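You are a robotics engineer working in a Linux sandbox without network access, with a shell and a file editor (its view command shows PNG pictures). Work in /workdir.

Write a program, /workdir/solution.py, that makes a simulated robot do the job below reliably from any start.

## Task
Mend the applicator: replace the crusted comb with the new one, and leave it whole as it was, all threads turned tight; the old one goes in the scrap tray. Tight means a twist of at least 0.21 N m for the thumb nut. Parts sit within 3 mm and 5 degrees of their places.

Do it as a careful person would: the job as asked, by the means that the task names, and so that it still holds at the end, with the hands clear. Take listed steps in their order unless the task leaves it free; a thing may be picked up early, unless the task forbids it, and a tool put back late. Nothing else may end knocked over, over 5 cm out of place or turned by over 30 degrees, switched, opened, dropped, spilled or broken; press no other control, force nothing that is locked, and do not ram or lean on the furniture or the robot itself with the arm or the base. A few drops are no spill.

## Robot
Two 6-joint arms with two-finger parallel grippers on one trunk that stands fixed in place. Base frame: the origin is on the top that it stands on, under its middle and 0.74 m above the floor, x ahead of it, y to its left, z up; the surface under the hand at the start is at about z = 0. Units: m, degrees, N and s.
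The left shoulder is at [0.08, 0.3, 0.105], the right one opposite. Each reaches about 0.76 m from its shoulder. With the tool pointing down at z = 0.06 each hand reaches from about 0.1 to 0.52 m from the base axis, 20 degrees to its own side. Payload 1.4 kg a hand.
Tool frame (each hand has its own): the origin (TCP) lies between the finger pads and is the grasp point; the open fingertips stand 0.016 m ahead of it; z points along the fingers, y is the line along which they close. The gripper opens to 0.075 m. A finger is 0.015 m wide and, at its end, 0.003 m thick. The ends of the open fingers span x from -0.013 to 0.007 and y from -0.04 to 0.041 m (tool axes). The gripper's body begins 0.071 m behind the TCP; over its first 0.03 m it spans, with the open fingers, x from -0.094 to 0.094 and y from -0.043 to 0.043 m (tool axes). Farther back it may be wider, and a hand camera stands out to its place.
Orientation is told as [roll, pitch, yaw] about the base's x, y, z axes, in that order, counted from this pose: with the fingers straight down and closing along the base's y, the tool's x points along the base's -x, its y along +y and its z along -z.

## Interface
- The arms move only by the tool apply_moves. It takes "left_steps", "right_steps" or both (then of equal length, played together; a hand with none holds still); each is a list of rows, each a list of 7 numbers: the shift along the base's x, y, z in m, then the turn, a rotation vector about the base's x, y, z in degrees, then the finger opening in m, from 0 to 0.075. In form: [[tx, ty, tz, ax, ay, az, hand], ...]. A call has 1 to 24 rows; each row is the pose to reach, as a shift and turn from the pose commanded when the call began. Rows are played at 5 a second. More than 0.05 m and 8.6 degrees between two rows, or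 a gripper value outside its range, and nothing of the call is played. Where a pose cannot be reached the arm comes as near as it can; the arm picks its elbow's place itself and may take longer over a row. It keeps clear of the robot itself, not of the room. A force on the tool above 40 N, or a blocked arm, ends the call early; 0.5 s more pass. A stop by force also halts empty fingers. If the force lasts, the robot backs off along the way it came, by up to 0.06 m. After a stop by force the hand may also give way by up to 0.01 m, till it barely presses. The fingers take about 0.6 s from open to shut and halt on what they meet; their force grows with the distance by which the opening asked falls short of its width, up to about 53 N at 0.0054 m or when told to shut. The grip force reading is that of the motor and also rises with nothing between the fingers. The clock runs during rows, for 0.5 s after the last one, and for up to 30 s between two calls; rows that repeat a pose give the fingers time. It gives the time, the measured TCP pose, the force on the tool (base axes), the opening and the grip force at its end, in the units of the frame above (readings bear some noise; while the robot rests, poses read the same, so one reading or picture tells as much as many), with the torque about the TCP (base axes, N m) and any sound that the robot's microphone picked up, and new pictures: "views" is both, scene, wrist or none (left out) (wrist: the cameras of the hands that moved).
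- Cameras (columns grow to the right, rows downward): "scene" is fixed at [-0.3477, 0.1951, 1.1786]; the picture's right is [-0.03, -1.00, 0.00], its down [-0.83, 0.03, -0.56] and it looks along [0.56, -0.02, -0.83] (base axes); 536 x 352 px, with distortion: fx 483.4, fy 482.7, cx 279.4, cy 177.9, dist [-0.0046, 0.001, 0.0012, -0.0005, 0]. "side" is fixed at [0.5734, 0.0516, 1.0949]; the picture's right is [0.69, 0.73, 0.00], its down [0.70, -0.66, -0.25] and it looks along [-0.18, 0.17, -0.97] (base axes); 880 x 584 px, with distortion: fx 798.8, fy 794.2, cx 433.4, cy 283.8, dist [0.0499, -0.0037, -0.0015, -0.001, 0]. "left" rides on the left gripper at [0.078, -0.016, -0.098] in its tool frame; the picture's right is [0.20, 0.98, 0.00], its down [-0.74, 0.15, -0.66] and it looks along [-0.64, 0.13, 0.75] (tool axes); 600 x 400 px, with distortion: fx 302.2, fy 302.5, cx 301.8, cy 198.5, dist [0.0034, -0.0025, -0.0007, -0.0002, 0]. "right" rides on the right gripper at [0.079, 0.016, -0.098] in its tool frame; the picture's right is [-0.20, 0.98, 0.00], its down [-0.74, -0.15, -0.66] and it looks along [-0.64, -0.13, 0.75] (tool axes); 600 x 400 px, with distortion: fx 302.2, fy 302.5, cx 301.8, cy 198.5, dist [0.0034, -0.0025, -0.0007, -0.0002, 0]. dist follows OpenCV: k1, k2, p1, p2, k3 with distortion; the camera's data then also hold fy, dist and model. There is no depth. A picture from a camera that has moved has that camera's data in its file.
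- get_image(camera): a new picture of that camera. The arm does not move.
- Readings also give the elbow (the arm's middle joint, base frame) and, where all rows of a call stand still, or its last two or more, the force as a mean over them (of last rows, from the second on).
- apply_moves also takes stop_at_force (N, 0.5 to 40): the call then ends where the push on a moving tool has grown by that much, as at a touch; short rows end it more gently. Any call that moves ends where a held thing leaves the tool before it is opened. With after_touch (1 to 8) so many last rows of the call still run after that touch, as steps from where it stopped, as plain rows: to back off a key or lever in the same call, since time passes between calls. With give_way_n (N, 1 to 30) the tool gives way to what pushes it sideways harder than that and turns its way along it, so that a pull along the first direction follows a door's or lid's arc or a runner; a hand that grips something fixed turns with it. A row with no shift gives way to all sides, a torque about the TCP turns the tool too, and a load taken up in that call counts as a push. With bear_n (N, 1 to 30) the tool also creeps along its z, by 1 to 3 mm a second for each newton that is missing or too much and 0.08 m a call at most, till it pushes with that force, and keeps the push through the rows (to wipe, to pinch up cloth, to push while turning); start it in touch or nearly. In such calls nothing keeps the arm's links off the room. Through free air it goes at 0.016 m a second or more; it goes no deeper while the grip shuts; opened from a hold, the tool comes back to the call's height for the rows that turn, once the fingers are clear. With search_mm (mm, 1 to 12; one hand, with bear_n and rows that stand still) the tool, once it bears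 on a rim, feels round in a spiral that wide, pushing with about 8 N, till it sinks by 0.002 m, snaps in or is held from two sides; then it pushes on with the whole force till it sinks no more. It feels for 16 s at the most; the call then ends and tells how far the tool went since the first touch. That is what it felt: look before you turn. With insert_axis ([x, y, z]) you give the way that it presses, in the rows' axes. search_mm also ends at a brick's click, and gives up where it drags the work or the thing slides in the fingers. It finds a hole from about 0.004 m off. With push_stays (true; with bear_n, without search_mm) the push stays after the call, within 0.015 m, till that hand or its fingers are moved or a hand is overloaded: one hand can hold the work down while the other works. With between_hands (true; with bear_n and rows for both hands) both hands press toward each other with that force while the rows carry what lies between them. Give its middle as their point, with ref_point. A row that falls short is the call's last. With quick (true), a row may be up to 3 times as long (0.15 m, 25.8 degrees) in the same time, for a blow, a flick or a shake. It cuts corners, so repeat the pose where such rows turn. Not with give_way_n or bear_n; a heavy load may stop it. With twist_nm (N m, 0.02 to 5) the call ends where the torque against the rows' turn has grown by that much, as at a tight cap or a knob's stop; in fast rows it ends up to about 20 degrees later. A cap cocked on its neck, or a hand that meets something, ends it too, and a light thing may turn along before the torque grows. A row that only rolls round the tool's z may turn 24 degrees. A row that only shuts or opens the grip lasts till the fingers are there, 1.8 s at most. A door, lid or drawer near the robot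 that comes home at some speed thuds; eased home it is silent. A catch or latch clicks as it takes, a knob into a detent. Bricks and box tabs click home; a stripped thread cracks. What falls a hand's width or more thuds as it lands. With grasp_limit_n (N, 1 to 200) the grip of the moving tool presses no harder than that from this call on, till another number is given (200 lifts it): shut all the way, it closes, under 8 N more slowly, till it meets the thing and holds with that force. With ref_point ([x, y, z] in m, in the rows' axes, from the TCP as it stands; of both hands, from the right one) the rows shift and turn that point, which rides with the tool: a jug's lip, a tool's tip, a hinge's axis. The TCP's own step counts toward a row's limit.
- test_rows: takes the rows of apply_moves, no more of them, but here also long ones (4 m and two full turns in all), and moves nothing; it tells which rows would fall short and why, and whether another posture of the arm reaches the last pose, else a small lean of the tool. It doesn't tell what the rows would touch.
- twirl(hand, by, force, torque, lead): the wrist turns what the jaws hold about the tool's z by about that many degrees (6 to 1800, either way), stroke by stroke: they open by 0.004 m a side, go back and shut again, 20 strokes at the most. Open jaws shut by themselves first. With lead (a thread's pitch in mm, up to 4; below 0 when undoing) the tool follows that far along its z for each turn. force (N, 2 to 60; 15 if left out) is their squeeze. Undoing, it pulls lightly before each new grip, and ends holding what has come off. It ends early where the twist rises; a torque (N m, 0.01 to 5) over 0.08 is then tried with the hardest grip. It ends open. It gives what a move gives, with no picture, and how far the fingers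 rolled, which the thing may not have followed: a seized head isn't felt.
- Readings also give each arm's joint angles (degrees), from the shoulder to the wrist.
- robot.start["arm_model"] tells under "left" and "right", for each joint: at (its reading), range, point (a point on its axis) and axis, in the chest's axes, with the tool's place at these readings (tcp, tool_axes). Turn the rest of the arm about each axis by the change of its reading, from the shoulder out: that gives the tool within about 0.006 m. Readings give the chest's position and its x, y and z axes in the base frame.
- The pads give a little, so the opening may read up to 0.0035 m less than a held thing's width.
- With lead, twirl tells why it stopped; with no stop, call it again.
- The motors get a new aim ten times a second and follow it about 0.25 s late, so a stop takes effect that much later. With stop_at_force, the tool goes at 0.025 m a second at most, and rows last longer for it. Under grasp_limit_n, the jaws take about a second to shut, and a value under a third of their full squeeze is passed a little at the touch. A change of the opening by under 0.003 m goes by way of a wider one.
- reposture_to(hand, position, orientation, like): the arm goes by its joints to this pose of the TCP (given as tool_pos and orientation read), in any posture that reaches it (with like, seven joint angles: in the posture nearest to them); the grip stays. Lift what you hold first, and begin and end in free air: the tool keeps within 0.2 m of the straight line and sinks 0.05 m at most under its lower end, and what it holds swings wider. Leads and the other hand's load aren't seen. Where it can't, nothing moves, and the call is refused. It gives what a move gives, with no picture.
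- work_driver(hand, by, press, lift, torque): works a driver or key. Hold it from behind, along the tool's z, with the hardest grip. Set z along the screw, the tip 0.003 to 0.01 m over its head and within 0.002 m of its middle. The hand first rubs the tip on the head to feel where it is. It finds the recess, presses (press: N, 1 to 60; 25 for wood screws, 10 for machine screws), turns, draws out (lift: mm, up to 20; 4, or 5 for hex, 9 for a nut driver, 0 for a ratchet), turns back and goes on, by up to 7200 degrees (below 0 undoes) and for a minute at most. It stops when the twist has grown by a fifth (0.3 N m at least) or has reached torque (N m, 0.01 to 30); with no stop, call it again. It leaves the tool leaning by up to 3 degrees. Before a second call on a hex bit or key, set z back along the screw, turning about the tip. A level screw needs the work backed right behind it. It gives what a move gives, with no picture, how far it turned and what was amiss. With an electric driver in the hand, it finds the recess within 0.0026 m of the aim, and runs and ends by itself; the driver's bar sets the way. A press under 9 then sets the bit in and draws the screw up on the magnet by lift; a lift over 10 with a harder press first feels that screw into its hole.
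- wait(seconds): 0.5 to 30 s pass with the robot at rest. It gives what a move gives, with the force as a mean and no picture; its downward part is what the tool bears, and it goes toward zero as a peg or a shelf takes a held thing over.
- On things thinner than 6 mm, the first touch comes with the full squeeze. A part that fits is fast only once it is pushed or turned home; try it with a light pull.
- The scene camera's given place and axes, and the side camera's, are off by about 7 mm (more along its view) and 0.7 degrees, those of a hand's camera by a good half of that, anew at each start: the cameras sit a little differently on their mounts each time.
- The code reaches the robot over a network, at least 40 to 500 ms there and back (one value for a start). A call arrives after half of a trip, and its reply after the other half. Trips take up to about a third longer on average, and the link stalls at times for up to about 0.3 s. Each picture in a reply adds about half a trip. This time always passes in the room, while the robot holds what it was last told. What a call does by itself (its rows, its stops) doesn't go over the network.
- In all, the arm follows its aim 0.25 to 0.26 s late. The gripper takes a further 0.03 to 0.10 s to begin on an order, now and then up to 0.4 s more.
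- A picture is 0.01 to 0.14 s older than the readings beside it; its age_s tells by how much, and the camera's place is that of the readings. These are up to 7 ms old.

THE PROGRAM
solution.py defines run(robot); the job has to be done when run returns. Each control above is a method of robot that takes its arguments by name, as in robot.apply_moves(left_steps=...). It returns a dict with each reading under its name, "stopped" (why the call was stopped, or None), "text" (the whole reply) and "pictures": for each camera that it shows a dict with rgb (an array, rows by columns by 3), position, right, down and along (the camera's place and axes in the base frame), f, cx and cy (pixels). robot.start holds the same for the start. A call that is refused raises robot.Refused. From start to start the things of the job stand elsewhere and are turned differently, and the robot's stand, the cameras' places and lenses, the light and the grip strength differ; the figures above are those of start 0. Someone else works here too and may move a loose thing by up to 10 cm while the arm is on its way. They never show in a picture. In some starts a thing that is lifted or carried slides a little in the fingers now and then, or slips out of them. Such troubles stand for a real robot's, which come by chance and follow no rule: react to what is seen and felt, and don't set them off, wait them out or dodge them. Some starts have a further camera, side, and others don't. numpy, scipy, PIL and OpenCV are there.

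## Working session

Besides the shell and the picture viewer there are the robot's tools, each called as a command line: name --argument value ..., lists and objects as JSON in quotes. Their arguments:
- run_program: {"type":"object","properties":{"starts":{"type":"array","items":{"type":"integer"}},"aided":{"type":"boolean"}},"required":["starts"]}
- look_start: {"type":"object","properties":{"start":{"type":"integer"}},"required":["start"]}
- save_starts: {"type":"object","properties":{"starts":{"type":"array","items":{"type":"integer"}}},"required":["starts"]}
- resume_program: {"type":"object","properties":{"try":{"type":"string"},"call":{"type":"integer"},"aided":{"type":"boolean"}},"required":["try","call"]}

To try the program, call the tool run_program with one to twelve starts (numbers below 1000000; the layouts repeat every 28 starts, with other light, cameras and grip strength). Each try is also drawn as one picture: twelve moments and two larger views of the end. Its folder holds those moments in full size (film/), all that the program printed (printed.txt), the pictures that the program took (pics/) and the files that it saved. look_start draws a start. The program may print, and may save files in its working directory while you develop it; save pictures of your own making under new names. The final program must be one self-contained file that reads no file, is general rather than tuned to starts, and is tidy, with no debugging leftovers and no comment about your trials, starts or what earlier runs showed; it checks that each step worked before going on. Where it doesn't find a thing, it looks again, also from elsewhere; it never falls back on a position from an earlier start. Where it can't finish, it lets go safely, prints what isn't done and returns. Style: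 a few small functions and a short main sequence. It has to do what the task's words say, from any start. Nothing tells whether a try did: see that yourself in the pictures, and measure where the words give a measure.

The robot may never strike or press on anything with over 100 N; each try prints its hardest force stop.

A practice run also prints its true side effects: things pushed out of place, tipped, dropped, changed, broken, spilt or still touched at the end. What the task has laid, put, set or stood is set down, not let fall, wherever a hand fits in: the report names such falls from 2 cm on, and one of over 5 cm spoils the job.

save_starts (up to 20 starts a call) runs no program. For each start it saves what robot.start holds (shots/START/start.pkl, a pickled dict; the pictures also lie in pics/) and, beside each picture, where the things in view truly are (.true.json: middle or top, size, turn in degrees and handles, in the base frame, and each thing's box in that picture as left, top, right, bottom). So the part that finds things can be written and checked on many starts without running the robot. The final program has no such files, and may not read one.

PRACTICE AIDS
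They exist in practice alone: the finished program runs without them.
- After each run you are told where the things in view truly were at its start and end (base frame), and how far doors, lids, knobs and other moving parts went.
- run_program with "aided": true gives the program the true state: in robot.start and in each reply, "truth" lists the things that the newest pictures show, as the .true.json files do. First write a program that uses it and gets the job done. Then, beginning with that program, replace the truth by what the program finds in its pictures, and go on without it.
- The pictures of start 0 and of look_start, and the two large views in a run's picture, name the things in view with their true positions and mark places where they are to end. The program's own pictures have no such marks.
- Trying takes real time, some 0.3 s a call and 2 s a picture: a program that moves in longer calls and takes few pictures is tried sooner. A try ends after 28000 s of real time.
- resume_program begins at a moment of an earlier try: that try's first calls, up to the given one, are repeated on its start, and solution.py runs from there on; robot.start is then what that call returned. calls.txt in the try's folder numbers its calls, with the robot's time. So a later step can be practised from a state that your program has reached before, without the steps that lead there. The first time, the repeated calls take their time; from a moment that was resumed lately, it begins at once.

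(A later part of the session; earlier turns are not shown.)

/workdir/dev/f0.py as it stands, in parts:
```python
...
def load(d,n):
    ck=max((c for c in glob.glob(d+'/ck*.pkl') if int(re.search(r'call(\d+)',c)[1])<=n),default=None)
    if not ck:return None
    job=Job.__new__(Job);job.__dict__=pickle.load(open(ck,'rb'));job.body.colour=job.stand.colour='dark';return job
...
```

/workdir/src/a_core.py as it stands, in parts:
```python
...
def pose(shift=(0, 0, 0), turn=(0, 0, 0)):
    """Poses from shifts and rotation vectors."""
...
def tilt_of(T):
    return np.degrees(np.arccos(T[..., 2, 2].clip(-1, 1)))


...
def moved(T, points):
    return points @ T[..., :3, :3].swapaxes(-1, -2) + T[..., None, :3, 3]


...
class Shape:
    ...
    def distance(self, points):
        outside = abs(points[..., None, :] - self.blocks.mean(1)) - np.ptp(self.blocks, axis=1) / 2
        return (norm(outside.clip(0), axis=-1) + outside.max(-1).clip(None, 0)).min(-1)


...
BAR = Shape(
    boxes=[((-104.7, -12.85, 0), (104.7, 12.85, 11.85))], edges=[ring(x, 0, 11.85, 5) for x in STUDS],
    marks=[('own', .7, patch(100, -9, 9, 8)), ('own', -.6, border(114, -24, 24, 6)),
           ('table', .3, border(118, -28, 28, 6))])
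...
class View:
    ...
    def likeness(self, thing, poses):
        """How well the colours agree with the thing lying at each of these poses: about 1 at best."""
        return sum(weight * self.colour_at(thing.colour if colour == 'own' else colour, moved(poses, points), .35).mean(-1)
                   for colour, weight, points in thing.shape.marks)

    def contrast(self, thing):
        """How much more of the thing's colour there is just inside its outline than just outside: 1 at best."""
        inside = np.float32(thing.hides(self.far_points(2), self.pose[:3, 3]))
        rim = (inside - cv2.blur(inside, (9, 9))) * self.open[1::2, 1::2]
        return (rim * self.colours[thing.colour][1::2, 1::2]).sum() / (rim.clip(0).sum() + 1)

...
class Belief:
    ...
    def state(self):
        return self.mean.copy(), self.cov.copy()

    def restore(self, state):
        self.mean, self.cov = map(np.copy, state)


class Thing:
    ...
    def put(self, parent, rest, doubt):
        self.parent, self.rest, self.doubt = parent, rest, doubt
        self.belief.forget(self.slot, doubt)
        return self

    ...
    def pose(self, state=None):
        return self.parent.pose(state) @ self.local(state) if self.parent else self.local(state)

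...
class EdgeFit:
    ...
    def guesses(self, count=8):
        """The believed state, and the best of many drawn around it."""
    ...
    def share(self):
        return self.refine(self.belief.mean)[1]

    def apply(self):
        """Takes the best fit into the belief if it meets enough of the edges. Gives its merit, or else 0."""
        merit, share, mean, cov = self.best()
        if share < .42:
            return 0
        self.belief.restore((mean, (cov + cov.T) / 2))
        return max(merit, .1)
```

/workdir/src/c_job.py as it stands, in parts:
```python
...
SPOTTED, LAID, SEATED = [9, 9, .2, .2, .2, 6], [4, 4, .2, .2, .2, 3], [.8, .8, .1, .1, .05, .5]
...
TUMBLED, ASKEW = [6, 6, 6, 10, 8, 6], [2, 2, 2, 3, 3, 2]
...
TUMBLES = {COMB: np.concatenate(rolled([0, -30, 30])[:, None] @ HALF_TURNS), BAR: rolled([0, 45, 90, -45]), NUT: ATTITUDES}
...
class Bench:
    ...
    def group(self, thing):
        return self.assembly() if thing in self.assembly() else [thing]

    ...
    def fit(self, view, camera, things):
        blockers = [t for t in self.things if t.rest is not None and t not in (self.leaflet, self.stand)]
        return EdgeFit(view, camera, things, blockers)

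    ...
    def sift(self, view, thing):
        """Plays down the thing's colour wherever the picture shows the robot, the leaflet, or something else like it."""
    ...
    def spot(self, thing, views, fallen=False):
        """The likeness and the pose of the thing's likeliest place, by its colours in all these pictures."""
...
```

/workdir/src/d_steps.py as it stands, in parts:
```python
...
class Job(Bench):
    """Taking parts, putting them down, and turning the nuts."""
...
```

```bash
cd /workdir; cat src/d_steps.py src/e_main.py; cat pure.sh build.sh
```

```text
# ---------------------------------------------------------------- the steps

BACK, HOVER = flat(z=-22), flat(z=28)  # the way from a grasp: back along the fingers, then up
OVER_RIB = 96  # the height from which the fingers clear the comb's rib
TIGHT, TIGHT_ENOUGH = .42, .3  # N m: the twist to aim for, and the least that surely is over the 0.21 asked
STAGES = {COMB: rolled([0, -20, -45, -70, -90, -105]), BAR: rolled([0, -45, 45, -55, 55]),
          NUT: pitched([0, -20, 20, -45, 45, -90, 90, -105, 105, 180])}
PROBES = [(0, 0)] * 3 + [(1.7 * np.cos(a), 1.7 * np.sin(a)) for a in np.radians([0, 120, 240, 60, 180, 300])]


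class Job(Bench):
    """Taking parts, putting them down, and turning the nuts."""

    def __init__(self, robot):
        super().__init__(robot)
        self.shunned, self.tight, self.mishaps = [], [], 0

    # ------------------------------------------------------------ choosing

    @staticmethod
    def gape(thing):
        return thing.grip.width + thing.grip.play * (1.5 if thing.doubt is LAID and thing.shape is not COMB else 1)

    def table_places(self, thing):
        """Poses on bare table near the applicator, and a cost for each. A tumbled part is righted in stages."""
        cells = np.moveaxis(np.mgrid[-800:1100:8., -800:1100:8., :1], 0, -1)[:, :, 0]
        bare = np.max([view.colour_at('table', cells) for view in self.views], 0)
        bearing, reach, yaw = RANDOM.uniform([-95, 150, 0], [95, 560, 360], (20000, 3)).T
        places = flat(*self.worker.pivots[0, :2], yaw=bearing) @ flat(reach, yaw=yaw)
        under = moved(places, np.vstack([marks for _, _, marks in thing.shape.marks])) - cells[0, 0]
        under = tuple(np.rint(under[..., :2] / 8).astype(int).T)
        room = self.distance(cells + [0, 0, 8], thing)[under].min(0)
        costs = abs(reach - 290) / 8 + (45 - room).clip(0) + 300 * (1 - bare[under].mean(0))
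        costs += norm((places - thing.pose())[:, :3, 3], axis=1) / 10 + (abs(inv(self.body.pose()) @ places)[:, 1, 3] - 220).clip(0)
        costs += sum((100 - norm(places[:, :3, 3] - spot, axis=1)).clip(0) for spot in self.shunned)
        best = np.argsort(costs + 1000 * (room < 10))[(np.arange(150) ** 1.35).astype(int)]
        best = best[room[best] >= 10]
        if thing in (self.bar, self.new):
            grasps, gape = GRIPS[thing.shape][0].tools, GRIPS[thing.shape][0].width + 14
            later = self.effort(self.worker, self.body.pose() @ thing.seat @ grasps, gape, thing, *self.assembly())
            costs[best] += (later + self.effort(self.worker, places[best, None] @ grasps, gape, thing)).min(1).clip(0, 300)
        tilts = STAGES[thing.shape][tilt_of(STAGES[thing.shape]) < tilt_of(thing.pose()) + 10]
        return thing.shape.grounded(places[best, None] @ tilts).reshape(-1, 4, 4), (costs[best, None] + 3 * tilt_of(tilts)).ravel()

    def tray_places(self, thing):
        x, y, yaw = grid((-10, 0, 10), (-10, 0, 10), (0, 180)).T
        return self.tray.pose() @ flat(x, y, TRAY_FLOOR, yaw) @ flat(y=-thing.shape.middle[1]), abs(x) + abs(y)

    def choices(self, thing, places, costs, mounting):
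        """The effort, arm, grasp and place for the easier ways of moving the part with its present grip."""
        grasps, twins, gape, choices = thing.grip.tools, TWINS[NUT if thing.shape is NUT else COMB], self.gape(thing), []
        goals = thing.pose() @ twins[:, None] @ grasps
        fuss = thing.grip.costs + RANDOM.uniform(0, 8 * self.mishaps, goals.shape[:2])
        for arm in [self.worker] if mounting else self.arms:
            taking = fuss + self.effort(arm, goals, gape, *self.group(thing)) + 60 * self.blind(goals @ arm.camera.local(), thing)
            for j in np.argsort(taking.min(0))[:40 * (len(places) > 0)]:
                if taking[:, j].min() < min(map(itemgetter(0), choices), default=np.inf) + 50:
                    putting = costs + self.effort(arm, places @ grasps[j], gape, thing, *self.assembly() * mounting)
                    choices += zip(taking[:, j] + putting.min(), repeat(arm), twins @ grasps[j], places[putting.argmin()] @ inv(twins))
        return sorted((choice for choice in choices if choice[0] < np.inf), key=itemgetter(0))[:80]

    def plan(self, thing, places, costs=0, mounting=False):
        """Picks a grip for moving the part, and gives the easiest arm, grasp and place; None if there is none."""
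        for grip in GRIPS[thing.shape][:1] if mounting else GRIPS[thing.shape][1:3 if thing.doubt is ASKEW else 2]:
            thing.grip = grip
            for _, arm, grasp, place in self.choices(thing, places, costs, mounting):
                tools = np.array([thing.pose() @ grasp, HOVER @ thing.pose() @ grasp @ BACK, place @ grasp])
                if all(arm.may_take(q, self.gape(thing)) for q in arm.solve(tools)):
                    return arm, grasp, place

    def plan_mounting(self, thing):
        return self.plan(thing, self.body.pose() @ thing.seat @ TWINS[NUT if thing.shape is NUT else COMB], mounting=True)

    # ------------------------------------------------------------ carrying

    def reach_for(self, arm, thing, grasp):
        """Brings the open fingers around the part, and looks at each stage whether it is still there."""
        self.travel(arm, arm.solve(HOVER @ thing.pose() @ grasp @ BACK), self.gape(thing))
        for tool in (grasp @ BACK, grasp, grasp):
            self.look(arm, thing)
            arm.settle(flat(z=thing.grip.dip) @ thing.pose() @ tool)
        if thing.grip.dip:
            arm.slide(flat(z=-4) @ thing.pose() @ grasp, 4)

    def take(self, arm, thing):
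        """Grips the part and lifts it: straight up, or at a slant if it lies loose with little room above."""
        arm.grip(0)
        if not self.holds(arm, thing):
            raise Failed(f'the fingers missed the {thing.name}')
        aside = (0, -20, 20) if thing.doubt in (SPOTTED, LAID) else [0]
        lifts = pose(grid(aside, aside, [np.clip(STUD_TOP + 20 - thing.pose()[2, 3], 15, 45)])) @ arm.pose()
        arm.held = thing.put(arm, inv(arm.pose()) @ thing.pose(), IN_HAND)
        room = self.clearance(arm, *arm.spheres(arm.solve(lifts), arm.width, thing)).min(-1)
        arm.slide(lifts[room.clip(None, 12).argmax()], 8)
        self.look(arm)

    def release(self, arm, parent, rest, doubt):
        thing, arm.held = arm.held.put(parent, rest, doubt), None
        arm.grip(self.gape(thing))
        arm.follow([arm.q, *arm.solve(np.array([pose(), HOVER]) @ arm.pose() @ BACK)], 12)

    def set_down(self, arm, place):
        """Lays the held part on the table or in the tray, if the place looks free from just above it."""
        thing = arm.held
        self.shunned.append(place[:3, 3])
        self.travel(arm, arm.solve(flat(z=45) @ place @ inv(thing.local())))
        view = self.look(arm)
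        ground = moved(flat(*place[:2, 3], 0, yaw_of(place)), thing.shape.marks[1][2] * [1, 1, 0])
        ground = ground[~thing.hides(ground, view.pose[:3, 3], 4)]
        if view.share_of('red' if self.in_tray(place[:3, 3]) else 'table', ground) < .6:
            raise Failed(f'the place for the {thing.name} is not free')
        arm.slide(flat(z=-3) @ place @ inv(thing.local()), 7)
        if moved(thing.pose(), thing.shape.points)[:, 2].min() > 16 + 3 * self.mishaps:
            raise Failed(f'the {thing.name} did not come down')
        self.shunned.pop()
        self.release(arm, None, flat(*(thing.pose() - place)[:2, 3]) @ place, LAID)
        if tilt_of(place) > 5:
            return self.find_again(thing)
        self.look(arm, thing)

    def lay_aside(self, arm):
        places, costs = self.table_places(arm.held)
        costs = costs + self.effort(arm, places @ inv(arm.held.local()), self.gape(arm.held))
        if not np.isfinite(costs).any():
            raise Failed(f'there is no place for the {arm.held.name}')
        self.set_down(arm, places[costs.argmin()])

    def carry(self, thing, choice=None):
        """Moves the part as planned, or else to a handy place on the table."""
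        choice = choice or self.plan(thing, *self.table_places(thing))
        if not choice:
            raise Failed(f'no hand can get at the {thing.name}')
        arm, grasp, place = choice
        self.reach_for(arm, thing, grasp)
        self.take(arm, thing)
        self.set_down(arm, place)

    def lower_on_studs(self, arm, seat):
        """Lines the held part's holes up with the studs and lowers it to this pose on the body."""
        thing = arm.held

        def tool(x, y, z):
            return self.body.pose() @ flat(x, y, z - seat[2, 3]) @ seat @ inv(thing.local())

        def press(x, y, z, pace):
            arm.slide(tool(x, y, z), pace)
            self.look(arm, self.body)
            return (inv(self.body.pose()) @ thing.pose())[2, 3]
        self.travel(arm, arm.solve(tool(0, -18 - thing.shape.points[:, 1].max(), STUD_TOP + 14)))
        self.look(arm, self.body)
        arm.settle(tool(0, 0, STUD_TOP + 11))
        self.look(arm, self.body)
        for x, y in PROBES:
            arm.slide(tool(x, y, STUD_TOP + 8), 5)
            if press(x, y, STUD_TOP - 9, 2) < STUD_TOP - 2.5 and press(x, y, seat[2, 3] - 5, 4) < seat[2, 3] + 2.3:
                return
            arm.allow_for(gap(arm.pose(), tool(x, y, STUD_TOP)) * [1, 1, 0, 0, 0, 1])
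        raise Failed(f'the {thing.name} does not go on the studs')

    # ------------------------------------------------------------ turning the nuts

    def reach_for_nut(self, arm, nut, way):
        """Brings the fingers around the nut; gives the hand's yaws for its longest stroke (way 1: anticlockwise)."""
        for rows in (10, 8, 6, 4):
            yaws = np.arange(0, 360, 5)[:, None] + way * 23 * np.arange(rows + 1)
            effort = self.effort(arm, self.body.pose() @ flat(nut.seat[0, 3], 0, 100, yaws) @ DOWN, 40, *self.assembly()).sum(1)
            if effort.min() < np.inf:
                self.reach_for(arm, nut, flat(0, 0, self.nut_grasp(nut) - nut.rest[2, 3], yaws[effort.argmin(), 0]) @ DOWN)
                return yaws[effort.argmin()]
        raise Failed(f'there is no room to turn the {nut.name}')

    @staticmethod
    def nut_grasp(nut):
        return max((nut.rest @ NUT_HEAD)[2, 3] + Grip.PINCH, OVER_RIB)

    def rolls(self, arm, nut, yaws, lead=PITCH):
        """Aims that follow the nut along its thread while the hand rolls through these yaws, and hardly shifts."""
        heights = self.nut_grasp(nut) + lead * (yaws - yaws[0]) / 360
        aims = arm.reading(arm.solve(self.body.pose() @ flat(nut.seat[0, 3], 0, heights, yaws) @ DOWN))
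        middle, shifts = len(yaws) // 2, aims[:, :3, 3] - aims[:, :3, 3].mean(0)
        aims[:, :3, :3] = (aims[middle] @ flat(yaw=yaws[middle] - yaws))[:, :3, :3]
        aims[:, :3, 3] -= shifts * (1 - 1.8 / max(1.8, *norm(np.diff(shifts, axis=0), axis=1)))
        return aims

    def wind_back(self, arm, nut, aims):
        """Lets go of the nut and rolls back along these aims to the first."""
        now = norm(gap(aims, arm.aim)[:, 3:], axis=1).argmin()
        arm.play([arm.aim, nudged(arm.aim, gap(aims[now], arm.aim) / 2), *aims[now::-1]], self.gape(nut))
        arm.allow_for(gap(arm.read, aims[0]) * [0, 0, 1, 0, 0, 0])

    @staticmethod
    def resists(arm, aims, friction):
        """Rolls through these aims. A nut that does not follow takes a twist, or pushes the hand aside."""
        with suppress(Failed):
            arm.play(aims)
            return arm.torque > friction + .08 or norm(gap(arm.read, arm.aim)[:2]) > 4.5
        return True

    def stroke(self, arm, nut, yaws, squeeze, lead=PITCH, wary=False):
        """Turns the nut through these yaws. A wary stroke goes bit by bit, and tells if the nut began to resist."""
        aims = self.rolls(arm, nut, yaws, lead)
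        self.wind_back(arm, nut, aims)
        friction = max(-arm.torque, .08)
        arm.play(aims[[0, 0, 0]], [arm.opening] * 2 + [nut.grip.width - squeeze])
        if not wary:
            arm.play(aims[1:])
        elif any(self.resists(arm, part, friction) for part in np.array_split(aims[1:], len(aims) // 2)):
            return True
        if not self.holds(arm, nut):
            raise Failed(f'the fingers missed the {nut.name}')
        height = np.clip(nut.rest[2, 3] + PITCH * (yaws[-1] - yaws[0]) / 360, NUT_SEAT, THREAD_END)
        nut.put(self.body, flat(nut.seat[0, 3], 0, height), THREADED)

    def unscrew(self, arm, nut):
        """Turns the nut until a light pull takes it along, and lifts it off."""
        yaws = self.reach_for_nut(arm, nut, 1)
        for count in range(int(12 * 360 / np.ptp(yaws))):
            self.stroke(arm, nut, yaws, 12 if count < 2 else 5)
            if nut.rest[2, 3] == THREAD_END:
                aim, height = arm.aim, arm.read[2, 3]
                arm.rise(14, 5)
                if arm.read[2, 3] > height + 4:
                    nut.put(self.body, flat(z=arm.read[2, 3] - height) @ nut.rest, THREADED)
                    return self.take(arm, nut)
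                arm.play([aim])
        raise Failed(f'the {nut.name} does not come off')

    def twist(self, arm, nut, yaws):
        """Turns the nut by small steps with the hardest grip. Gives the twist that it took, beyond the wrist's friction."""
        self.wind_back(arm, nut, self.rolls(arm, nut, yaws))
        aims, twists = self.rolls(arm, nut, yaws[0] - 4 * np.arange(1, 18)), []
        arm.play(aims[[0, 1, 2, 2, 2]])
        friction = max(arm.torque, 0)
        arm.grip(0)
        for aim in aims[3:]:
            arm.play([aim] * 3)
            twists.append(arm.torque - friction)
            if twists[-1] > TIGHT or len(twists) > 3 and max(twists) < .12:
                break
        return max(twists) * self.holds(arm, nut)

    def screw_down(self, arm, nut):
        """Runs the nut down till it resists, turns it tight, and checks that it lies on the bar."""
        yaws = self.reach_for_nut(arm, nut, -1)
        for _ in range(int(10 * 360 / np.ptp(yaws))):
            lead = 3 * PITCH if nut.rest[2, 3] > THREAD_END - 2 else PITCH
            if self.stroke(arm, nut, yaws, 4.5, lead, wary=True) and self.twist(arm, nut, yaws) > TIGHT_ENOUGH:
                arm.grip(self.gape(nut))
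                arm.rise(30)
                self.look(arm, nut.put(self.body, flat(nut.seat[0, 3], 0, NUT_SEAT), THREADED))
                if nut.local()[2, 3] < NUT_SEAT + 3:
                    return self.tight.append(nut)
                break
        raise Failed(f'the {nut.name} does not run down its thread')

    # ------------------------------------------------------------ mishaps

    def in_tray(self, points):
        return (abs(moved(inv(self.tray.pose()), np.atleast_2d(points))[:, :2]) < TRAY.points[:, :2].max(0)).all()

    def find_again(self, thing):
        """Finds a part that fell or was moved, and notes whether it lies on its studs, flat, or askew."""
        def apart(a, b):
            return norm(moved(a, thing.shape.points) - moved(b, thing.shape.points), axis=-1).max(-1)
        former = flat(*thing.pose()[:2, 3], 0, yaw_of(thing.pose()))
        self.find(thing.put(None, former, TUMBLED), fallen=True)
        twins = thing.pose() @ TWINS[thing.shape]
        place = twins[norm(gap(twins, former)[:, 3:], axis=1).argmin()]
        level = flat(*place[:2, 3], TRAY_FLOOR * self.in_tray(place[:3, 3]), yaw_of(place))
        seat = self.body.pose() @ thing.seat
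        if thing.shape is NUT and norm(thing.middle() - seat[:3, 3] - [0, 0, 7]) < 13:
            height = np.clip(thing.middle()[2] - NUT.middle[2], NUT_SEAT, THREAD_END)
            with suppress(Failed):
                return self.look(self.busy, thing.put(self.body, flat(thing.seat[0, 3], 0, height), THREADED))
        if apart(twins, seat).min() < 5:
            thing.put(self.body, thing.seat, SEATED)
        elif apart(place, level) < 7:
            thing.put(None, level, LAID)
        else:
            grounded = thing.shape.grounded(place)
            thing.put(None, grounded if (place - grounded)[2, 3] < 3.5 else place, ASKEW)

    def free_hand(self):
        """Lays aside what the hand still holds, or else opens it, and takes it up out of the way."""
        arm = self.busy
        if arm.held and not self.holds(arm, arm.held):
            arm.held.put(None, arm.held.pose(), TUMBLED)
            arm.held = None
        if not arm.held:
            arm.grip(min(arm.width + 9, WIDE))
        arm.rise(np.clip(135 - arm.pose()[2, 3], 1, 50), 8)
        if arm.held:
            self.look(arm)
            self.lay_aside(arm)

    def start_afresh(self, thing, known):
        """Goes back to what was known before a mishap, and finds what may have moved."""
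        former = thing.pose()
        self.belief.restore(known)
        for arm in self.arms:
            self.belief.loosen(arm.slop, Arm.SLOP)
        thing.put(None, former, TUMBLED)
        if thing is self.old:
            self.find(self.tray)
        self.find_again(thing)

    def see_to(self, step, thing):
        """Repeats a step till it tells that it is done. After a mishap it first finds the part again."""
        mishap, self.mishaps, known = None, 0, self.belief.state()
        for _ in range(14):
            try:
                if mishap:
                    self.free_hand()
                    self.start_afresh(thing, known)
                    mishap = None
                if step(thing):
                    return
            except Failed as failure:
                mishap, self.mishaps = failure, self.mishaps + 1
        raise mishap or Failed(f'the {thing.name} cannot be brought to its place')

    # ------------------------------------------------------------ steps: each gets one move further, or tells that it is done

    def lay_ready(self, thing):
        return self.plan_mounting(thing) or self.carry(thing)

    def take_off(self, thing):
        if thing.parent is self.body and thing.shape is NUT:
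            self.unscrew(self.worker, thing)
            return self.lay_aside(self.worker)
        if thing.doubt is LAID and not self.in_tray(thing.middle()):
            return True
        self.carry(thing)

    def scrap(self, thing):
        choice = self.plan(thing, *self.tray_places(thing))
        if choice or not self.in_tray(moved(thing.pose(), thing.shape.points)):
            self.carry(thing, choice)
        if self.in_tray(thing.middle()):
            self.inspect(self.tray, thing)
        return self.in_tray(moved(thing.pose(), thing.shape.points))

    def put_on(self, thing):
        if thing.parent is self.body:
            if thing.shape is NUT and thing not in self.tight:
                return self.screw_down(self.worker, thing)
            self.inspect(self.body, thing)
            return True
        choice = self.plan_mounting(thing)
        if not choice:
            return self.carry(thing)
        arm, grasp, seat = choice
        seat = inv(self.body.pose()) @ seat
        self.reach_for(arm, thing, grasp)
        self.take(arm, thing)
        self.lower_on_studs(arm, seat)
        self.release(arm, self.body, thing.seat, THREADED if thing.shape is NUT else SEATED)

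    def withdraw(self):
        with suppress(Failed):
            self.free_hand()
        with suppress(Failed):
            self.travel(self.busy, self.busy.parked)


def run(robot):
    job = Job(robot)
    steps = [(job.lay_ready, job.new), *((job.take_off, part) for part in (*job.nuts, job.bar)), (job.scrap, job.old),
             *((job.put_on, part) for part in (job.new, job.bar, *job.nuts[::-1]))]
    try:
        job.survey()
        while steps:
            job.see_to(*steps[0])
            del steps[0]
    except Failed as failure:
        print(f'Stopped: {failure}. Not done:', ', '.join(f'{part.name}: {step.__name__}' for step, part in steps))
    job.withdraw()
#!/bin/bash
cd /workdir; cat src/a_core.py src/b_arm.py src/c_job.py src/d_steps.py src/e_main.py > solution.py; python -c "import solution"
#!/bin/bash
# usage: build.sh dev/xN.py [checkpoint]
cd /workdir; (cat src/a_core.py src/b_arm.py src/c_job.py src/d_steps.py dev/tail.py; echo "RESUME = '$2'"; cat dev/head.py $1) > solution.py
```

```bash
cd /workdir; cat dev/h2.py; cat dev/fakes.sh; cat dev/x2.py dev/x7.py dev/x11.py; cat dev/head.py dev/tail.py; ls dev
```

```text
import os;os.environ['OMP_NUM_THREADS']=os.environ['OPENBLAS_NUM_THREADS']='1'
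exec(open('/workdir/dev/f0.py').read());cv2.setNumThreads(1)
D=pickle.load(open('/workdir/tmp/pairs.pkl','rb'))
def one(i):
    d,n,jd,thing,views,cam,c,tilt=pickle.loads(D[i]);job=Job.__new__(Job);job.__dict__=jd;job.busy=job.arms[cam=='right'];t0=time.process_time()
    if not re.search(sys.argv[1],f'{i}/{d}/{thing.name}/{tilt}'):return
    job.sift(views[0],thing);l,T=job.spot(thing,views,True);t1=time.process_time()
    ok=T is not None and job.make_out(thing.put(None,T,SPOTTED),views,True);P=thing.pose();e=norm(thing.middle()-c);t=tilt_of(P)
    if thing.shape is BAR:t=min(t,180-t)
    good=ok and e<22 and abs(t-tilt)<14
    if not good and T is not None:
        ims=[]
        for v in views:
            im=v.picture['rgb'][...,::-1].copy()
            for X,col in((T,(255,0,255)),(P,(0,255,255))):
                for w in v.pixels(moved(inv(v.pose)@X,thing.shape.points[::2])):cv2.circle(im,tuple(w.clip(-999,999).astype(int).tolist()),1,col,-1)
            ims.append(im)
        cv2.imwrite(f'/workdir/tmp/bad{i}.jpg',np.hstack(ims))
    return f'{d[-3:]} {thing.name[:3]} {tilt}',f'{l*100:.0f}'+('' if good else f'[#{i} {"" if ok else "none"} e{e:.0f} t{t:.0f}]'),good,t1-t0,time.process_time()-t1
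import multiprocessing,itertools
R=[r for r in multiprocessing.Pool(2).map(one,range(len(D)),1) if r]
for k,g in itertools.groupby(R,key=lambda r:r[0]):print(k+':',*[r[1] for r in g],end='; ')
print('\n',sum(r[2] for r in R),'of',len(R),'times',np.mean([r[3:] for r in R],0))
for s in "$@"; do python dev/fake.py $s 2>&1 | tail -1 | cut -c1-100 | tr '\n' ' '; echo "start $s: set_downs $(grep -c '> set_down' tmp/fake$s/log.txt) right $(grep -c '[0-9] r ' tmp/fake$s/log.txt) $(grep FAILED tmp/fake$s/log.txt | head -2 | tr '\n' ';')"; done
def steps(job):
    return [(job.take_off, t) for t in (*job.nuts, job.bar)] + [(job.scrap, job.old)] + [(job.put_on, t) for t in (job.new, job.bar, *job.nuts[::-1])]
def main(job, first):
    if not first: job.survey(); job.see_to(job.lay_ready, job.new)
    for k, step in enumerate(steps(job), 1):
        if k >= first: checkpoint(job, k); log('=== STEP', k); job.see_to(*step)
    job.travel(job.busy, job.busy.parked)
def steps(job):
    return [(job.take_off, t) for t in (*job.nuts, job.bar)] + [(job.scrap, job.old)] + [(job.put_on, t) for t in (job.new, job.bar, *job.nuts[::-1])]
def main(job, first):
    if not first: job.survey(); job.see_to(job.lay_ready, job.new)
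    for k, step in enumerate(steps(job), 1):
        if k >= first: checkpoint(job, k); log('=== STEP', k); job.see_to(*step)
    job.travel(job.busy, job.busy.parked)
DROPPED = set(); STEP = [0]; LUCK = np.random.default_rng(); _ck = checkpoint
def checkpoint(job, k): STEP[0] = k; _ck(job, k)
@wrap(Arm, 'play')
def _(old, s, aims, *a, **k):
    if s.held and len(aims) >= 7 and norm(gap(aims[0], aims[-1])[:2]) > 30 and STEP[0] not in DROPPED:
        DROPPED.add(STEP[0])
        if LUCK.random() < .35:
            n = LUCK.integers(1, len(aims) - 1); log('INJECTED DROP', s.held.name, n, len(aims))
            old(s, [*aims[:n + 2], aims[n + 1], aims[n + 1]], [0] * n + [s.width + 12] * 3 + [0]); raise Failed('dropped')
    return old(s, aims, *a, **k)
def steps(job):
    return [(job.take_off, t) for t in (*job.nuts, job.bar)] + [(job.scrap, job.old)] + [(job.put_on, t) for t in (job.new, job.bar, *job.nuts[::-1])]
def run(robot):
    import traceback
    try:
        job, first = begin(robot)
        for a in job.arms: a.note(robot.start); a.aim = a.read; a.opening = min(a.width, 75)
        step, thing = steps(job)[first - 1]; CALLS[0] = 0
        job.start_afresh(thing, job.belief.state())
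        for k, step in enumerate(steps(job), 1):
            if k == first: log('=== STEP', k); job.see_to(*step)
        job.travel(job.busy, job.busy.parked)
    except Exception as e: log(traceback.format_exc()); print('FAIL', repr(e)[:150])
@wrap(Job, 'free_hand')
def _(old, s):
    if s.mishaps > 3 or CALLS[0] > 400: raise RuntimeError('enough')
    return old(s)
import sys, types
_m = types.ModuleType('sol'); sys.modules['sol'] = _m
for _c in (Arm, Belief, Thing, View, Shape, Spy): _c.__module__ = 'sol'; setattr(_m, _c.__name__, _c)
def named(n): return globals()[n]
named.__module__ = 'sol'; _m.named = named
_names = {id(globals()[n]): n for n in 'BODY FITTING COMB BAR NUT TRAY LEAFLET'.split()}
Shape.__reduce_ex__ = lambda s, p: (named, (_names[id(s)],)) if id(s) in _names else object.__reduce_ex__(s, p)
def begin(robot):
    spy = Spy(robot)
    if RESUME:
        job = Job.__new__(Job); job.__dict__ = pickle.load(open(RESUME, 'rb')); job.robot = spy
        for a in job.arms: a.robot = spy
        CALLS[0] = int(RESUME[-7:-4]); return job, int(RESUME[-14:-12])
    job = Job(spy)
    for u in robot.start.get('truth', ()):
        if u['name'] == 'clamp bar': job.A = flat(*(1000 * np.array(u['centre'][:2])), 0, u['yaw'])
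    return job, 0
def _fix(t, st):
    t.__dict__ = st
    for d in (SPOTTED, LAID, SEATED, THREADED, TUMBLED, ASKEW):
        if isinstance(t.doubt, list) and t.doubt == d: t.doubt = d
Thing.__setstate__ = _fix
def run(robot):
    import traceback
    try: main(*begin(robot))
    except Exception as e: log(traceback.format_exc()); print('FAIL', repr(e)[:150])
Grip.__module__ = 'sol'; _m.Grip = Grip
def _fix2(t, st):
    _fix(t, st)
    if 'grip' not in st: t.grip = GRIPS[t.shape][0] if t.shape in GRIPS else None
Thing.__setstate__ = _fix2


# ================================================================ development hooks
import pickle, time, os
np.set_printoptions(suppress=True, linewidth=200, precision=1)
LOGF = open('log.txt', 'w'); CALLS = [0]; PICS = [0]; LASTTRUTH = [None]; BENCH = [None]; T0 = time.time(); SIMT = [0]
def log(*a): print('%3d %5.0f' % (CALLS[0], SIMT[0]), *a, file=LOGF, flush=True)
class Spy:
    def __init__(s, robot): s.r = robot; s.start = robot.start; s.Refused = robot.Refused
    def __getstate__(s): return {}
    def apply_moves(s, **k): CALLS[0] += 1; r = s.r.apply_moves(**k); SIMT[0] = r['t']; return r
    def test_rows(s, **k):
        CALLS[0] += 1; r = s.r.test_rows(**k)
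        if 'short' in r['text']: log('   TEST', r['text'][27:150])
        return r
    def wait(s, **k): CALLS[0] += 1; return s.r.wait(**k)
    def get_image(s, **k):
        CALLS[0] += 1; r = s.r.get_image(**k); LASTTRUTH[0] = r.get('truth'); return r
def wrap(cls, name):
    def deco(f):
        old = getattr(cls, name); setattr(cls, name, lambda *a, **k: f(old, *a, **k))
    return deco
@wrap(View, '__init__')
def _(old, s, p): old(s, p); s.picture = p; s.call = CALLS[0]
View.__getstate__ = lambda s: (s.picture, s.pose, s.open)
def _set(s, st): s.__init__(st[0]); s.pose, s.open = st[1:]
View.__setstate__ = _set
@wrap(Arm, 'play')
def _(old, s, aims, *a, **k):
    import sys
    err = None
    try: old(s, aims, *a, **k)
    except Failed as e: err = e
    r = s.reply; h = s.side
    f = sys._getframe(2); names = []
    while f and len(names) < 3:
        if f.f_code.co_name not in ('follow', '_', '<lambda>'): names.append(f.f_code.co_name)
        f = f.f_back
    log(h[0], '<'.join(names), len(aims), 'at', s.pose()[:3, 3], 'err', gap(s.read, aims[-1]), 'F', r[h + '_force'], 'Mz', r[h + '_moment'][2], 'w %.1f' % s.width, r[h + '_finger_force'], 'j', s.q[3:], k or '', r['stopped'] or '',
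        {k: v for k, v in r.items() if not k.startswith(('left_', 'right_', 'left joints', 'right joints', 'chest', 't', 'pictures', 'stopped'))} or '')
    if any(w in r['text'] for w in ('sound', 'heard', 'crack', 'thud', 'microphone')): log('SOUND', [x for x in r['text'].split('\n') if any(w in x for w in ('sound', 'heard', 'crack', 'thud', 'microphone'))])
    if err: raise err
@wrap(EdgeFit, 'best')
def _(old, s):
    t = time.process_time(); before = s.belief.mean.copy(); r = old(s); v = s.view
    state = r[2] if r[2] is not None else before
    th = s.things[0]; arm = s.camera.parent
    if th.doubt is TUMBLED: return r
    d = gap(inv(arm.pose(state)) @ th.pose(state), inv(arm.pose(before)) @ th.pose(before))
    edges = s.visible(state); n = sum(map(len, edges))
    log('   fit', th.name, len(s.things), 'n', n, 'merit %.0f share %.2f' % r[:2], 'change', d, 'local', gap(th.local(state) @ (DOWN if th.parent else pose()), pose()) if th.name != 'fingers' else state[s.camera.slot], 'off', state[arm.offsets], '%.1fs' % (time.process_time() - t))
    if not hasattr(v, 'im'): v.im = cv2.resize(v.picture['rgb'][..., ::-1], None, fx=2, fy=2, interpolation=cv2.INTER_CUBIC)
    if n:
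        for u in s.project(edges, state): cv2.circle(v.im, tuple(np.round(((u + .5) * 2 - .5) * 16).astype(int).tolist()), 14, (0, 255, 255) if r[1] > .42 else (255, 0, 255), -1, cv2.LINE_AA, 4)
    cv2.imwrite('fit%03d.jpg' % v.call, v.im)
    return r
def traced(cls, *names):
    for name in names:
        def f(old, s, *a, name=name, **k):
            log('>', name, *[x.name for x in a if isinstance(x, Thing)]); t = time.process_time()
            try: return old(s, *a, **k)
            except Failed as e: log('!! FAILED', name, e); raise
        if hasattr(cls, name): wrap(cls, name)(f)
traced(Bench, 'find', 'recognise')
traced(Job, 'reach_for', 'take', 'unscrew', 'set_down', 'lower_on_studs', 'screw_down', 'free_hand', 'plan', 'take_off', 'scrap', 'put_on', 'find_again')
def shown(cls, name, f):
    def g(old, s, *a, **k): r = old(s, *a, **k); log('   ' + name.upper(), f(s, r, *a)); return r
    wrap(cls, name)(g)
shown(Job, 'twist', lambda s, r, *a: round(r, 2))
shown(EdgeFit, 'share', lambda s, r: (s.things[0].name, round(r, 2)))
shown(View, 'share_of', lambda s, r, c, p: (c, len(p), round(r, 2)))
shown(Bench, 'spot', lambda s, r, t, v, *a: (t.name, len(v), round(r[0], 2), r[1] is not None and gap(r[1], pose())))
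shown(Job, 'find_again', lambda s, r, t: (t.name, t.middle(), 'tilt', tilt_of(t.pose()).round(), t.doubt[2], [(u['centre'], u['tilt']) for u in LASTTRUTH[0] or () if u['name'][-3:] == t.name[-3:]]))
@wrap(Bench, 'look')
def _(old, s, arm, thing=None):
    try: return old(s, arm, thing)
    finally:
        t = arm.held or thing
        if DATA and hasattr(arm, 'last'):
            p = dict(arm.last.picture); p['rgb'] = cv2.imencode('.png', p['rgb'])[1]
            pickle.dump(dict(picture=p, open=np.packbits(arm.last.open), camera=arm.camera.pose(), tool=arm.pose(), read=arm.read, q=arm.q, width=arm.width, truth=LASTTRUTH[0], held=arm.held and arm.held.name, thing=thing and thing.name,
                things={u.name: (u.pose(), getattr(u.parent, 'name', u.parent and 'arm')) for u in s.things if u.rest is not None}), open('data%03d.pkl' % CALLS[0], 'wb'))
        if LASTTRUTH[0] and hasattr(s, 'A'):
            mine = inv(s.body.pose()) @ t.pose(); out = []
            for u in LASTTRUTH[0]:
                if u['name'][-3:] == t.name[-3:] and (u['name'] == t.name or t.shape is NUT):
                    T = inv(s.A) @ flat(*(1000 * np.array(u['centre'])), u['yaw']) @ flat(0, 6 * (t.shape is COMB), -500 * u['size'][2]); out.append((norm((T - mine)[:3, 3]), T, u['tilt']))
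            if out:
                _, T, tilt = min(out, key=lambda o: o[0]); log('   TRUTH', t.name, T[:3, 3], yaw_of(T).round(), tilt, 'mine', mine[:3, 3], yaw_of(mine).round(1))
DATA = False
@wrap(Arm, 'view')
def _(old, s, *a): s.last = old(s, *a); return s.last
def checkpoint(job, k):
    views, job.views = job.views, job.views[:5]
    pickle.dump(job.__dict__, open('ck%02d_call%03d.pkl' % (k, CALLS[0]), 'wb')); job.views = views

a1.py
a2.py
a3.py
a4.py
a5.py
a6.py
a7.py
a8.py
b0.py
b1.py
b2.py
base0.py
c0.py
c1.py
c2.py
c3.py
drops.py
e1.py
e2.py
e3.py
exp0.py
f0.py
f1.py
f2.py
fake.py
fake2.py
fakes.sh
g1.py
h1.py
h2.py
h3.py
h4.py
head.py
map.py
sub.py
sum.py
tail.py
tq.py
vis0.py
x1.py
x10.py
x11.py
x2.py
x3.py
x4.py
x5.py
x6.py
x7.py
x8.py
x9.py
```

```bash
cd /workdir; for i in $(seq 1 55); do if pgrep -f dev/h2.py >/dev/null; then sleep 10; else break; fi; done; cat tmp/h2.txt | tail -40
```

```text
108 cru 170: 45 58 62 56[#3  e42 t160] 70; 112 new 166: 84; 118 cru 35: 66 69 48 45 64 63; 118 new 166: 91 92 90 87 87 87; 117 cla 90: 52[#18  e27 t90] 43[#19 none e73 t22] 72 49 49[#22  e9 t36] 75; 120 fir 90: 93 82 91; 113 cru 0: 67 83; 118 new 90: 64[#29 none e13 t15] 78 69 78; 113 cla 0: 98; 115 cla 0: 99; 115 new 6: 93; 115 cla 0: 98; 118 cla 7: 76; 104 sec 78: 87 88[#39  e2 t63] 87 87; 117 sec 180: 99 100 100; 114 new 0: 85; 114 sec 0: 96; t10 cla 0: 98; t10 cru 8: 70; t12 cla 14: 77; t12 cru 166: 89; t12 cru 179: 82[#51  e21 t3]; t12 cru 166: 85 87 86 89 87 44[#57 none e10 t10] 89 91 60 76 55 94[#63  e25 t15] 93 78 84; t24 cla 0: 98[#67  e28 t30]; t24 cru 10: 54; rt3 cru 19: 58; rt3 cla 0: 93; rt4 cla 0: 98 97[#72  e11 t27]; rt8 cla 90: 72; rt8 cru 152: 70 77 78; rt9 cla 19: 71; rt9 cru 179: 81 81 78 73 78 77 84; rt9 cru 176: 78 85; rt9 cru 163: 83 79;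 118 new 90: 45[#89 none e206 t19] 75 71[#91 none e9 t36]; 
 79 of 92 times [ 1.3 11.7]
```

```bash
cd /workdir; cat dev/h4.py; grep -n "def make_out" -A18 src_v4/c_job.py; cat dev/f0.py
```

```text
exec(open('/workdir/dev/f0.py').read())
D=pickle.load(open('/workdir/tmp/pairs.pkl','rb'))
@wrap(EdgeFit,'best')
def _(old,s):
    r=old(s)
    if r[2] is not None:print(f'{tilt_of(s.things[0].pose()):.0f}>{tilt_of(s.things[0].pose(r[2])):.0f}/{yaw_of(s.things[0].pose()):.0f} m{r[0]:.0f} s{r[1]:.2f}',end='; ')
    return r
for i in map(int,sys.argv[1:]):
    d,n,jd,thing,views,cam,c,tilt=pickle.loads(D[i]);job=Job.__new__(Job);job.__dict__=jd;job.busy=job.arms[cam=='right']
    job.sift(views[0],thing);l,T=job.spot(thing,views,True);print(l,gap(T,pose()));job.make_out(thing.put(None,T,SPOTTED),views,True);print('\n=>',thing.middle(),tilt_of(thing.pose()),yaw_of(thing.pose()))
223:    def make_out(self, thing, guesses, doubt, pictures):
224-        """Takes the guess at the thing's pose that fits best to these views and cameras. False if none does."""
225-        before, outcomes = self.belief.state(), []
226-        for guess in guesses:
227-            self.belief.restore(before)
228-            things = self.group(thing.put(None, guess, doubt))
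229-            merits = [self.fit(*picture, things).apply() for picture in pictures]
230-            outcomes.append((sum(merits) * all(merits), guess, self.belief.state()))
231-        merit, thing.rest, after = max(outcomes, key=itemgetter(0))
232-        self.belief.restore(after if merit else before)
233-        return merit > 0
234-
235-    def recognise(self, thing, least, fallen):
236-        """Looks for the thing from above its supposed place; if it may have fallen, from two sides."""
237-        arm, q = self.viewpoint(thing)
238-        self.travel(arm, q)
239-        views = [arm.view()]
240-        likeness, place = self.spot(thing, views, fallen)
241-        if fallen and likeness > least - .1:
# offline replay of the views used for finding: yields (job, thing, view, truths)
import sys,glob,os,re,json
os.makedirs('/workdir/tmp/x',exist_ok=True);src=open('/workdir/solution.py').read();os.chdir('/workdir/tmp/x');exec(src)
import functools
@functools.cache
def files(d):
    fs=sorted((f for f in glob.glob(d+'/pics/*.json') if '/000_' not in f and 'true' not in f),key=lambda f:int(f.split('/')[-1].split('_')[0]))
    return dict(zip([int(l.split()[0]) for l in open(d+'/calls.txt') if 'get_image' in l],fs))
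def picture(d,n):
    f=files(d)[n];p=json.load(open(f));p['rgb']=cv2.imread(f[:-4]+'png')[...,::-1].copy();return p,f[:-5].split('_')[-1]
def load(d,n):
    ck=max((c for c in glob.glob(d+'/ck*.pkl') if int(re.search(r'call(\d+)',c)[1])<=n),default=None)
    if not ck:return None
    job=Job.__new__(Job);job.__dict__=pickle.load(open(ck,'rb'));job.body.colour=job.stand.colour='dark';return job
def rebuild(job,d,n,thing):
    p,cam=picture(d,n)
    if cam not in('left','right'):return View(p),cam
    arm=job.arms[cam=='right'];arm.read=View(p).pose@inv(arm.camera.rest);m=job.belief.mean.copy();job.belief.mean[:]=0;lo=arm.low;arm.low=lo-[0,0,18,0,0,0];arm.q=arm.solve(arm.read);arm.low=lo;job.belief.mean[:]=m;arm.width=75
    arm.robot=types.SimpleNamespace(get_image=lambda camera:{'pictures':{camera:p}});v=job.look(arm,job.body);arm.robot=None;return v,cam
def cases(pat,each=6):
  for d in sorted(glob.glob('/workdir/runs/'+pat)):
    L=open(d+'/log.txt').read().split('\n');pend=[];seen={}
    for l in L:
        if ' SPOT ' in l:pend.append(int(l.split()[0]))
        if 'FIND_AGAIN' in l:
            name,m,_,tilt,dd,tr=eval(l[l.index('FIND_AGAIN')+11:],{'array':np.array,'np':np});key=(name,str(tr));calls=[]
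            for n in sorted(set(pend)):
                while '_s' in files(d)[n][-12:]:calls.append(n);n-=1
                calls.append(n)
            for n in calls:
                if not tr or seen.get(key,0)>=each or n<12:continue
                job=load(d,n)
                if job is None:continue
                thing=[t for t in job.things if t.name==name][0]
                ts=[(1000*np.array(c),t) for c,t in tr];ts=[u for u in ts if not any(o is not thing and o.shape is thing.shape and norm(o.middle()-u[0])<25 for o in job.things)]
                if not ts:continue
                seen[key]=seen.get(key,0)+1;thing.put(None,flat(-500,0,0),TUMBLED)
                view,cam=rebuild(job,d,n,thing);yield d.split('/')[-1],n,job,thing,view,cam,ts[0]
            pend=[]
```

```bash
cd /workdir; ./build.sh dev/x2.py; time bash dev/fakes.sh 0 1 2
```

```text
18.557132482528687 start 0: set_downs 5 right 0 
19.39951515197754 start 1: set_downs 5 right 0 
20.98982548713684 start 2: set_downs 5 right 0 
real	1m0.030s
user	1m1.601s
sys	0m1.101s
```

```bash
cd /workdir; export OMP_NUM_THREADS=1 OPENBLAS_NUM_THREADS=1; (bash dev/fakes.sh $(seq 3 15) > tmp/fa.txt &  bash dev/fakes.sh $(seq 16 27) > tmp/fb.txt; wait); cat tmp/fa.txt tmp/fb.txt | cut -c1-150
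cat > dev/h5.py <<'E'
import os;os.environ['OMP_NUM_THREADS']=os.environ['OPENBLAS_NUM_THREADS']='1'
exec(open('/workdir/dev/f0.py').read());cv2.setNumThreads(1)
D=pickle.load(open('/workdir/tmp/pairs.pkl','rb'))
def one(i):
    d,n,jd,thing,views,cam,c,tilt=pickle.loads(D[i]);self=job=Job.__new__(Job);job.__dict__=jd;job.busy=job.arms[cam=='right']
    job.sift(views[0],thing);l,T=job.spot(thing,views,True)
    if T is None:return i,d,thing.name,tilt,l,[]
    thing.put(None,T,SPOTTED)
    cameras = [self.earlier_camera.put(None, views[0].pose, [2, 2, 2, .7, .7, .7]), self.busy.camera]
    before, out, middle = self.belief.state(), [], thing.shape.marks[0][2].mean(0)
    for guess in thing.rest @ pose(middle) @ TUMBLES[thing.shape] @ pose(-middle):
        self.belief.restore(before)
        things = self.group(thing.put(None, guess, TUMBLED));r=dict(m=[],c=[],l=[],s=[])
        for view, camera in zip(views, cameras):
            r['m'].append(self.fit(view, camera, things).apply());view.pose = camera.pose();r['c'].append(view.contrast(thing))
        r['c2']=[]
        for view, camera in zip(views, cameras):
            view.pose=camera.pose();r['l'].append(view.likeness(thing,thing.pose()));r['c2'].append(view.contrast(thing));r['s'].append(self.fit(view,camera,[thing]).share())
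        t=tilt_of(thing.pose())
        if thing.shape is BAR:t=min(t,180-t)
        pts=moved(thing.pose(),thing.shape.points)
        r.update(e=norm(thing.middle()-c),t=t,low=pts[:,2].min(),pen=self.distance(pts,thing,self.leaflet).min(),P=thing.pose());out.append(r)
    return i,d,thing.name,tilt,l,out
import multiprocessing
pickle.dump(multiprocessing.Pool(2).map(one,range(len(D)),1),open('/workdir/tmp/guesses.pkl','wb'))
E
nohup python dev/h5.py > tmp/h5.txt 2>&1 &
sleep 5
```

```text
21.322776556015015 start 3: set_downs 5 right 0 
17.277528524398804 start 4: set_downs 4 right 0 
21.479531049728394 start 5: set_downs 5 right 11 
18.186219692230225 start 6: set_downs 4 right 0 
22.462498664855957 start 7: set_downs 5 right 0 
18.55557131767273 start 8: set_downs 4 right 0 
18.99482250213623 start 9: set_downs 4 right 0 
17.710158824920654 start 10: set_downs 4 right 0 
22.684546947479248 start 11: set_downs 5 right 0 
21.36077308654785 start 12: set_downs 5 right 0 
21.539880514144897 start 13: set_downs 5 right 0 
23.55206561088562 start 14: set_downs 5 right 0 
18.56351113319397 start 15: set_downs 4 right 0 
16.3650541305542 start 16: set_downs 4 right 0 
16.45710039138794 start 17: set_downs 4 right 0 
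18.860573053359985 start 18: set_downs 4 right 0 
22.088465213775635 start 19: set_downs 5 right 0 
19.60920214653015 start 20: set_downs 4 right 0 
21.74014639854431 start 21: set_downs 5 right 11 
18.002620220184326 start 22: set_downs 4 right 0 
17.48527717590332 start 23: set_downs 4 right 0 
20.564809799194336 start 24: set_downs 5 right 0 
21.124815702438354 start 25: set_downs 5 right 0 
20.98703098297119 start 26: set_downs 5 right 11 
18.56192421913147 start 27: set_downs 4 right 0 
```

run_program --starts '[121,122,123,124,125,126,127,128,129,130,131,132]'

```text
start 121: the simulator could not run this start; take another

start 122: the program ran to its end; ended at 878 s after 510 calls; force stops 0; side effects: none; picture: runs/032_start122/film.png
truly, at the start (base frame, m): new comb middle [0.172, 0.17, 0.011], turned 70.0 degrees; clamp bar middle [0.368, 0.127, 0.066], turned -135.0 degrees; thumb nut middle [0.417, 0.177, 0.081], turned -135.0 degrees; thumb nut middle [0.318, 0.078, 0.081], turned -135.0 degrees; crusted comb middle [0.363, 0.132, 0.066], turned -135.0 degrees; comb scrap top [0.583, 0.364, 0.004], turned -135.0 degrees; duct tape middle [0.262, -0.474, 0.024], turned -135.0 degrees; scrap tray middle [0.583, 0.364, 0.015], turned -135.0 degrees; applicator leaflet middle [0.527, -0.132, 0.133], turned -135.0 degrees
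truly, at the end (base frame, m): new comb middle [0.363, 0.131, 0.066], turned -135.0 degrees; clamp bar middle [0.369, 0.127, 0.066], turned -135.0 degrees; thumb nut middle [0.417, 0.177, 0.081], turned -103.0 degrees; thumb nut middle [0.318, 0.078, 0.081], turned 165.0 degrees; crusted comb middle [0.586, 0.36, 0.015], turned 45.0 degrees; comb scrap top [0.583, 0.364, 0.004], turned -135.0 degrees; duct tape middle [0.262, -0.474, 0.024], turned -135.0 degrees; applicator leaflet middle [0.527, -0.132, 0.133], turned -135.0 degrees; scrap tray middle [0.583, 0.364, 0.015], turned -135.0 degrees

start 123: the program ran to its end; ended at 934 s after 531 calls; force stops 0; side effects: none; picture: runs/032_start123/film.png
truly, at the start (base frame, m): new comb middle [0.211, -0.128, 0.011], turned 156.0 degrees; clamp bar middle [0.27, 0.15, 0.066], turned -90.0 degrees; thumb nut middle [0.27, 0.22, 0.081], turned -90.0 degrees; thumb nut middle [0.27, 0.08, 0.081], turned -90.0 degrees; crusted comb middle [0.264, 0.15, 0.066], turned -90.0 degrees; comb scrap top [0.255, 0.47, 0.004], turned -90.0 degrees; applicator leaflet middle [0.568, 0.163, 0.133], turned -89.0 degrees; duct tape middle [0.62, -0.35, 0.024], turned -90.0 degrees; scrap tray middle [0.255, 0.47, 0.015], turned -90.0 degrees; work gloves middle [0.609, 0.598, 0.013], turned -98.0 degrees
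truly, at the end (base frame, m): new comb middle [0.265, 0.151, 0.066], turned -90.0 degrees; clamp bar middle [0.271, 0.151, 0.066], turned -90.0 degrees; thumb nut middle [0.27, 0.22, 0.081], turned -88.0 degrees; thumb nut middle [0.27, 0.08, 0.081], turned -27.0 degrees; crusted comb middle [0.248, 0.462, 0.015], turned 90.0 degrees; comb scrap top [0.255, 0.47, 0.004], turned -90.0 degrees; scrap tray middle [0.255, 0.47, 0.015], turned -90.0 degrees; duct tape middle [0.62, -0.35, 0.024], turned -90.0 degrees

start 124: the simulator could not run this start; take another

start 125: the simulator could not run this start; take another

start 126: the simulator could not run this start; take another

start 127: the simulator could not run this start; take another

start 128: the simulator could not run this start; take another

start 129: the simulator could not run this start; take another

start 130: the program ran to its end; ended at 924 s after 537 calls; force stops 0; side effects: none; picture: runs/032_start130/film.png
truly, at the start (base frame, m): new comb middle [0.211, 0.227, 0.011], turned 50.0 degrees; clamp bar middle [0.368, 0.127, 0.066], turned -135.0 degrees; thumb nut middle [0.417, 0.177, 0.081], turned -135.0 degrees; thumb nut middle [0.318, 0.078, 0.081], turned -135.0 degrees; crusted comb middle [0.363, 0.132, 0.066], turned -135.0 degrees; comb scrap top [0.583, 0.364, 0.004], turned -135.0 degrees; duct tape middle [0.262, -0.474, 0.024], turned -135.0 degrees; scrap tray middle [0.583, 0.364, 0.015], turned -135.0 degrees; applicator leaflet middle [0.493, -0.13, 0.133], turned -126.0 degrees
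truly, at the end (base frame, m): new comb middle [0.364, 0.13, 0.066], turned -135.0 degrees; clamp bar middle [0.367, 0.126, 0.066], turned -135.0 degrees; thumb nut middle [0.417, 0.177, 0.081], turned 102.0 degrees; thumb nut middle [0.318, 0.078, 0.081], turned -74.0 degrees; crusted comb middle [0.575, 0.359, 0.015], turned 45.0 degrees; comb scrap top [0.583, 0.364, 0.004], turned -135.0 degrees; duct tape middle [0.262, -0.474, 0.024], turned -135.0 degrees; applicator leaflet middle [0.493, -0.13, 0.133], turned -126.0 degrees; scrap tray middle [0.583, 0.364, 0.015], turned -135.0 degrees

start 131: the program ran to its end; ended at 968 s after 508 calls; force stops 0; side effects: none; picture: runs/032_start131/film.png
truly, at the start (base frame, m): new comb middle [0.215, -0.131, 0.011], turned -6.0 degrees; clamp bar middle [0.368, 0.127, 0.066], turned -135.0 degrees; thumb nut middle [0.417, 0.177, 0.081], turned -135.0 degrees; thumb nut middle [0.318, 0.078, 0.081], turned -135.0 degrees; crusted comb middle [0.363, 0.132, 0.066], turned -135.0 degrees; comb scrap top [0.583, 0.364, 0.004], turned -135.0 degrees; scrap tray middle [0.583, 0.364, 0.015], turned -135.0 degrees; applicator leaflet middle [0.618, -0.073, 0.133], turned -129.0 degrees; duct tape middle [0.262, -0.474, 0.024], turned -135.0 degrees
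truly, at the end (base frame, m): new comb middle [0.364, 0.132, 0.066], turned -135.0 degrees; clamp bar middle [0.368, 0.127, 0.066], turned -135.0 degrees; thumb nut middle [0.417, 0.177, 0.081], turned -53.0 degrees; thumb nut middle [0.318, 0.078, 0.081], turned -164.0 degrees; crusted comb middle [0.58, 0.358, 0.015], turned 44.0 degrees; comb scrap top [0.583, 0.364, 0.004], turned -135.0 degrees; applicator leaflet middle [0.618, -0.073, 0.133], turned -129.0 degrees; duct tape middle [0.262, -0.474, 0.024], turned -135.0 degrees; scrap tray middle [0.583, 0.364, 0.015], turned -135.0 degrees

start 132: the simulator could not run this start; take another
```

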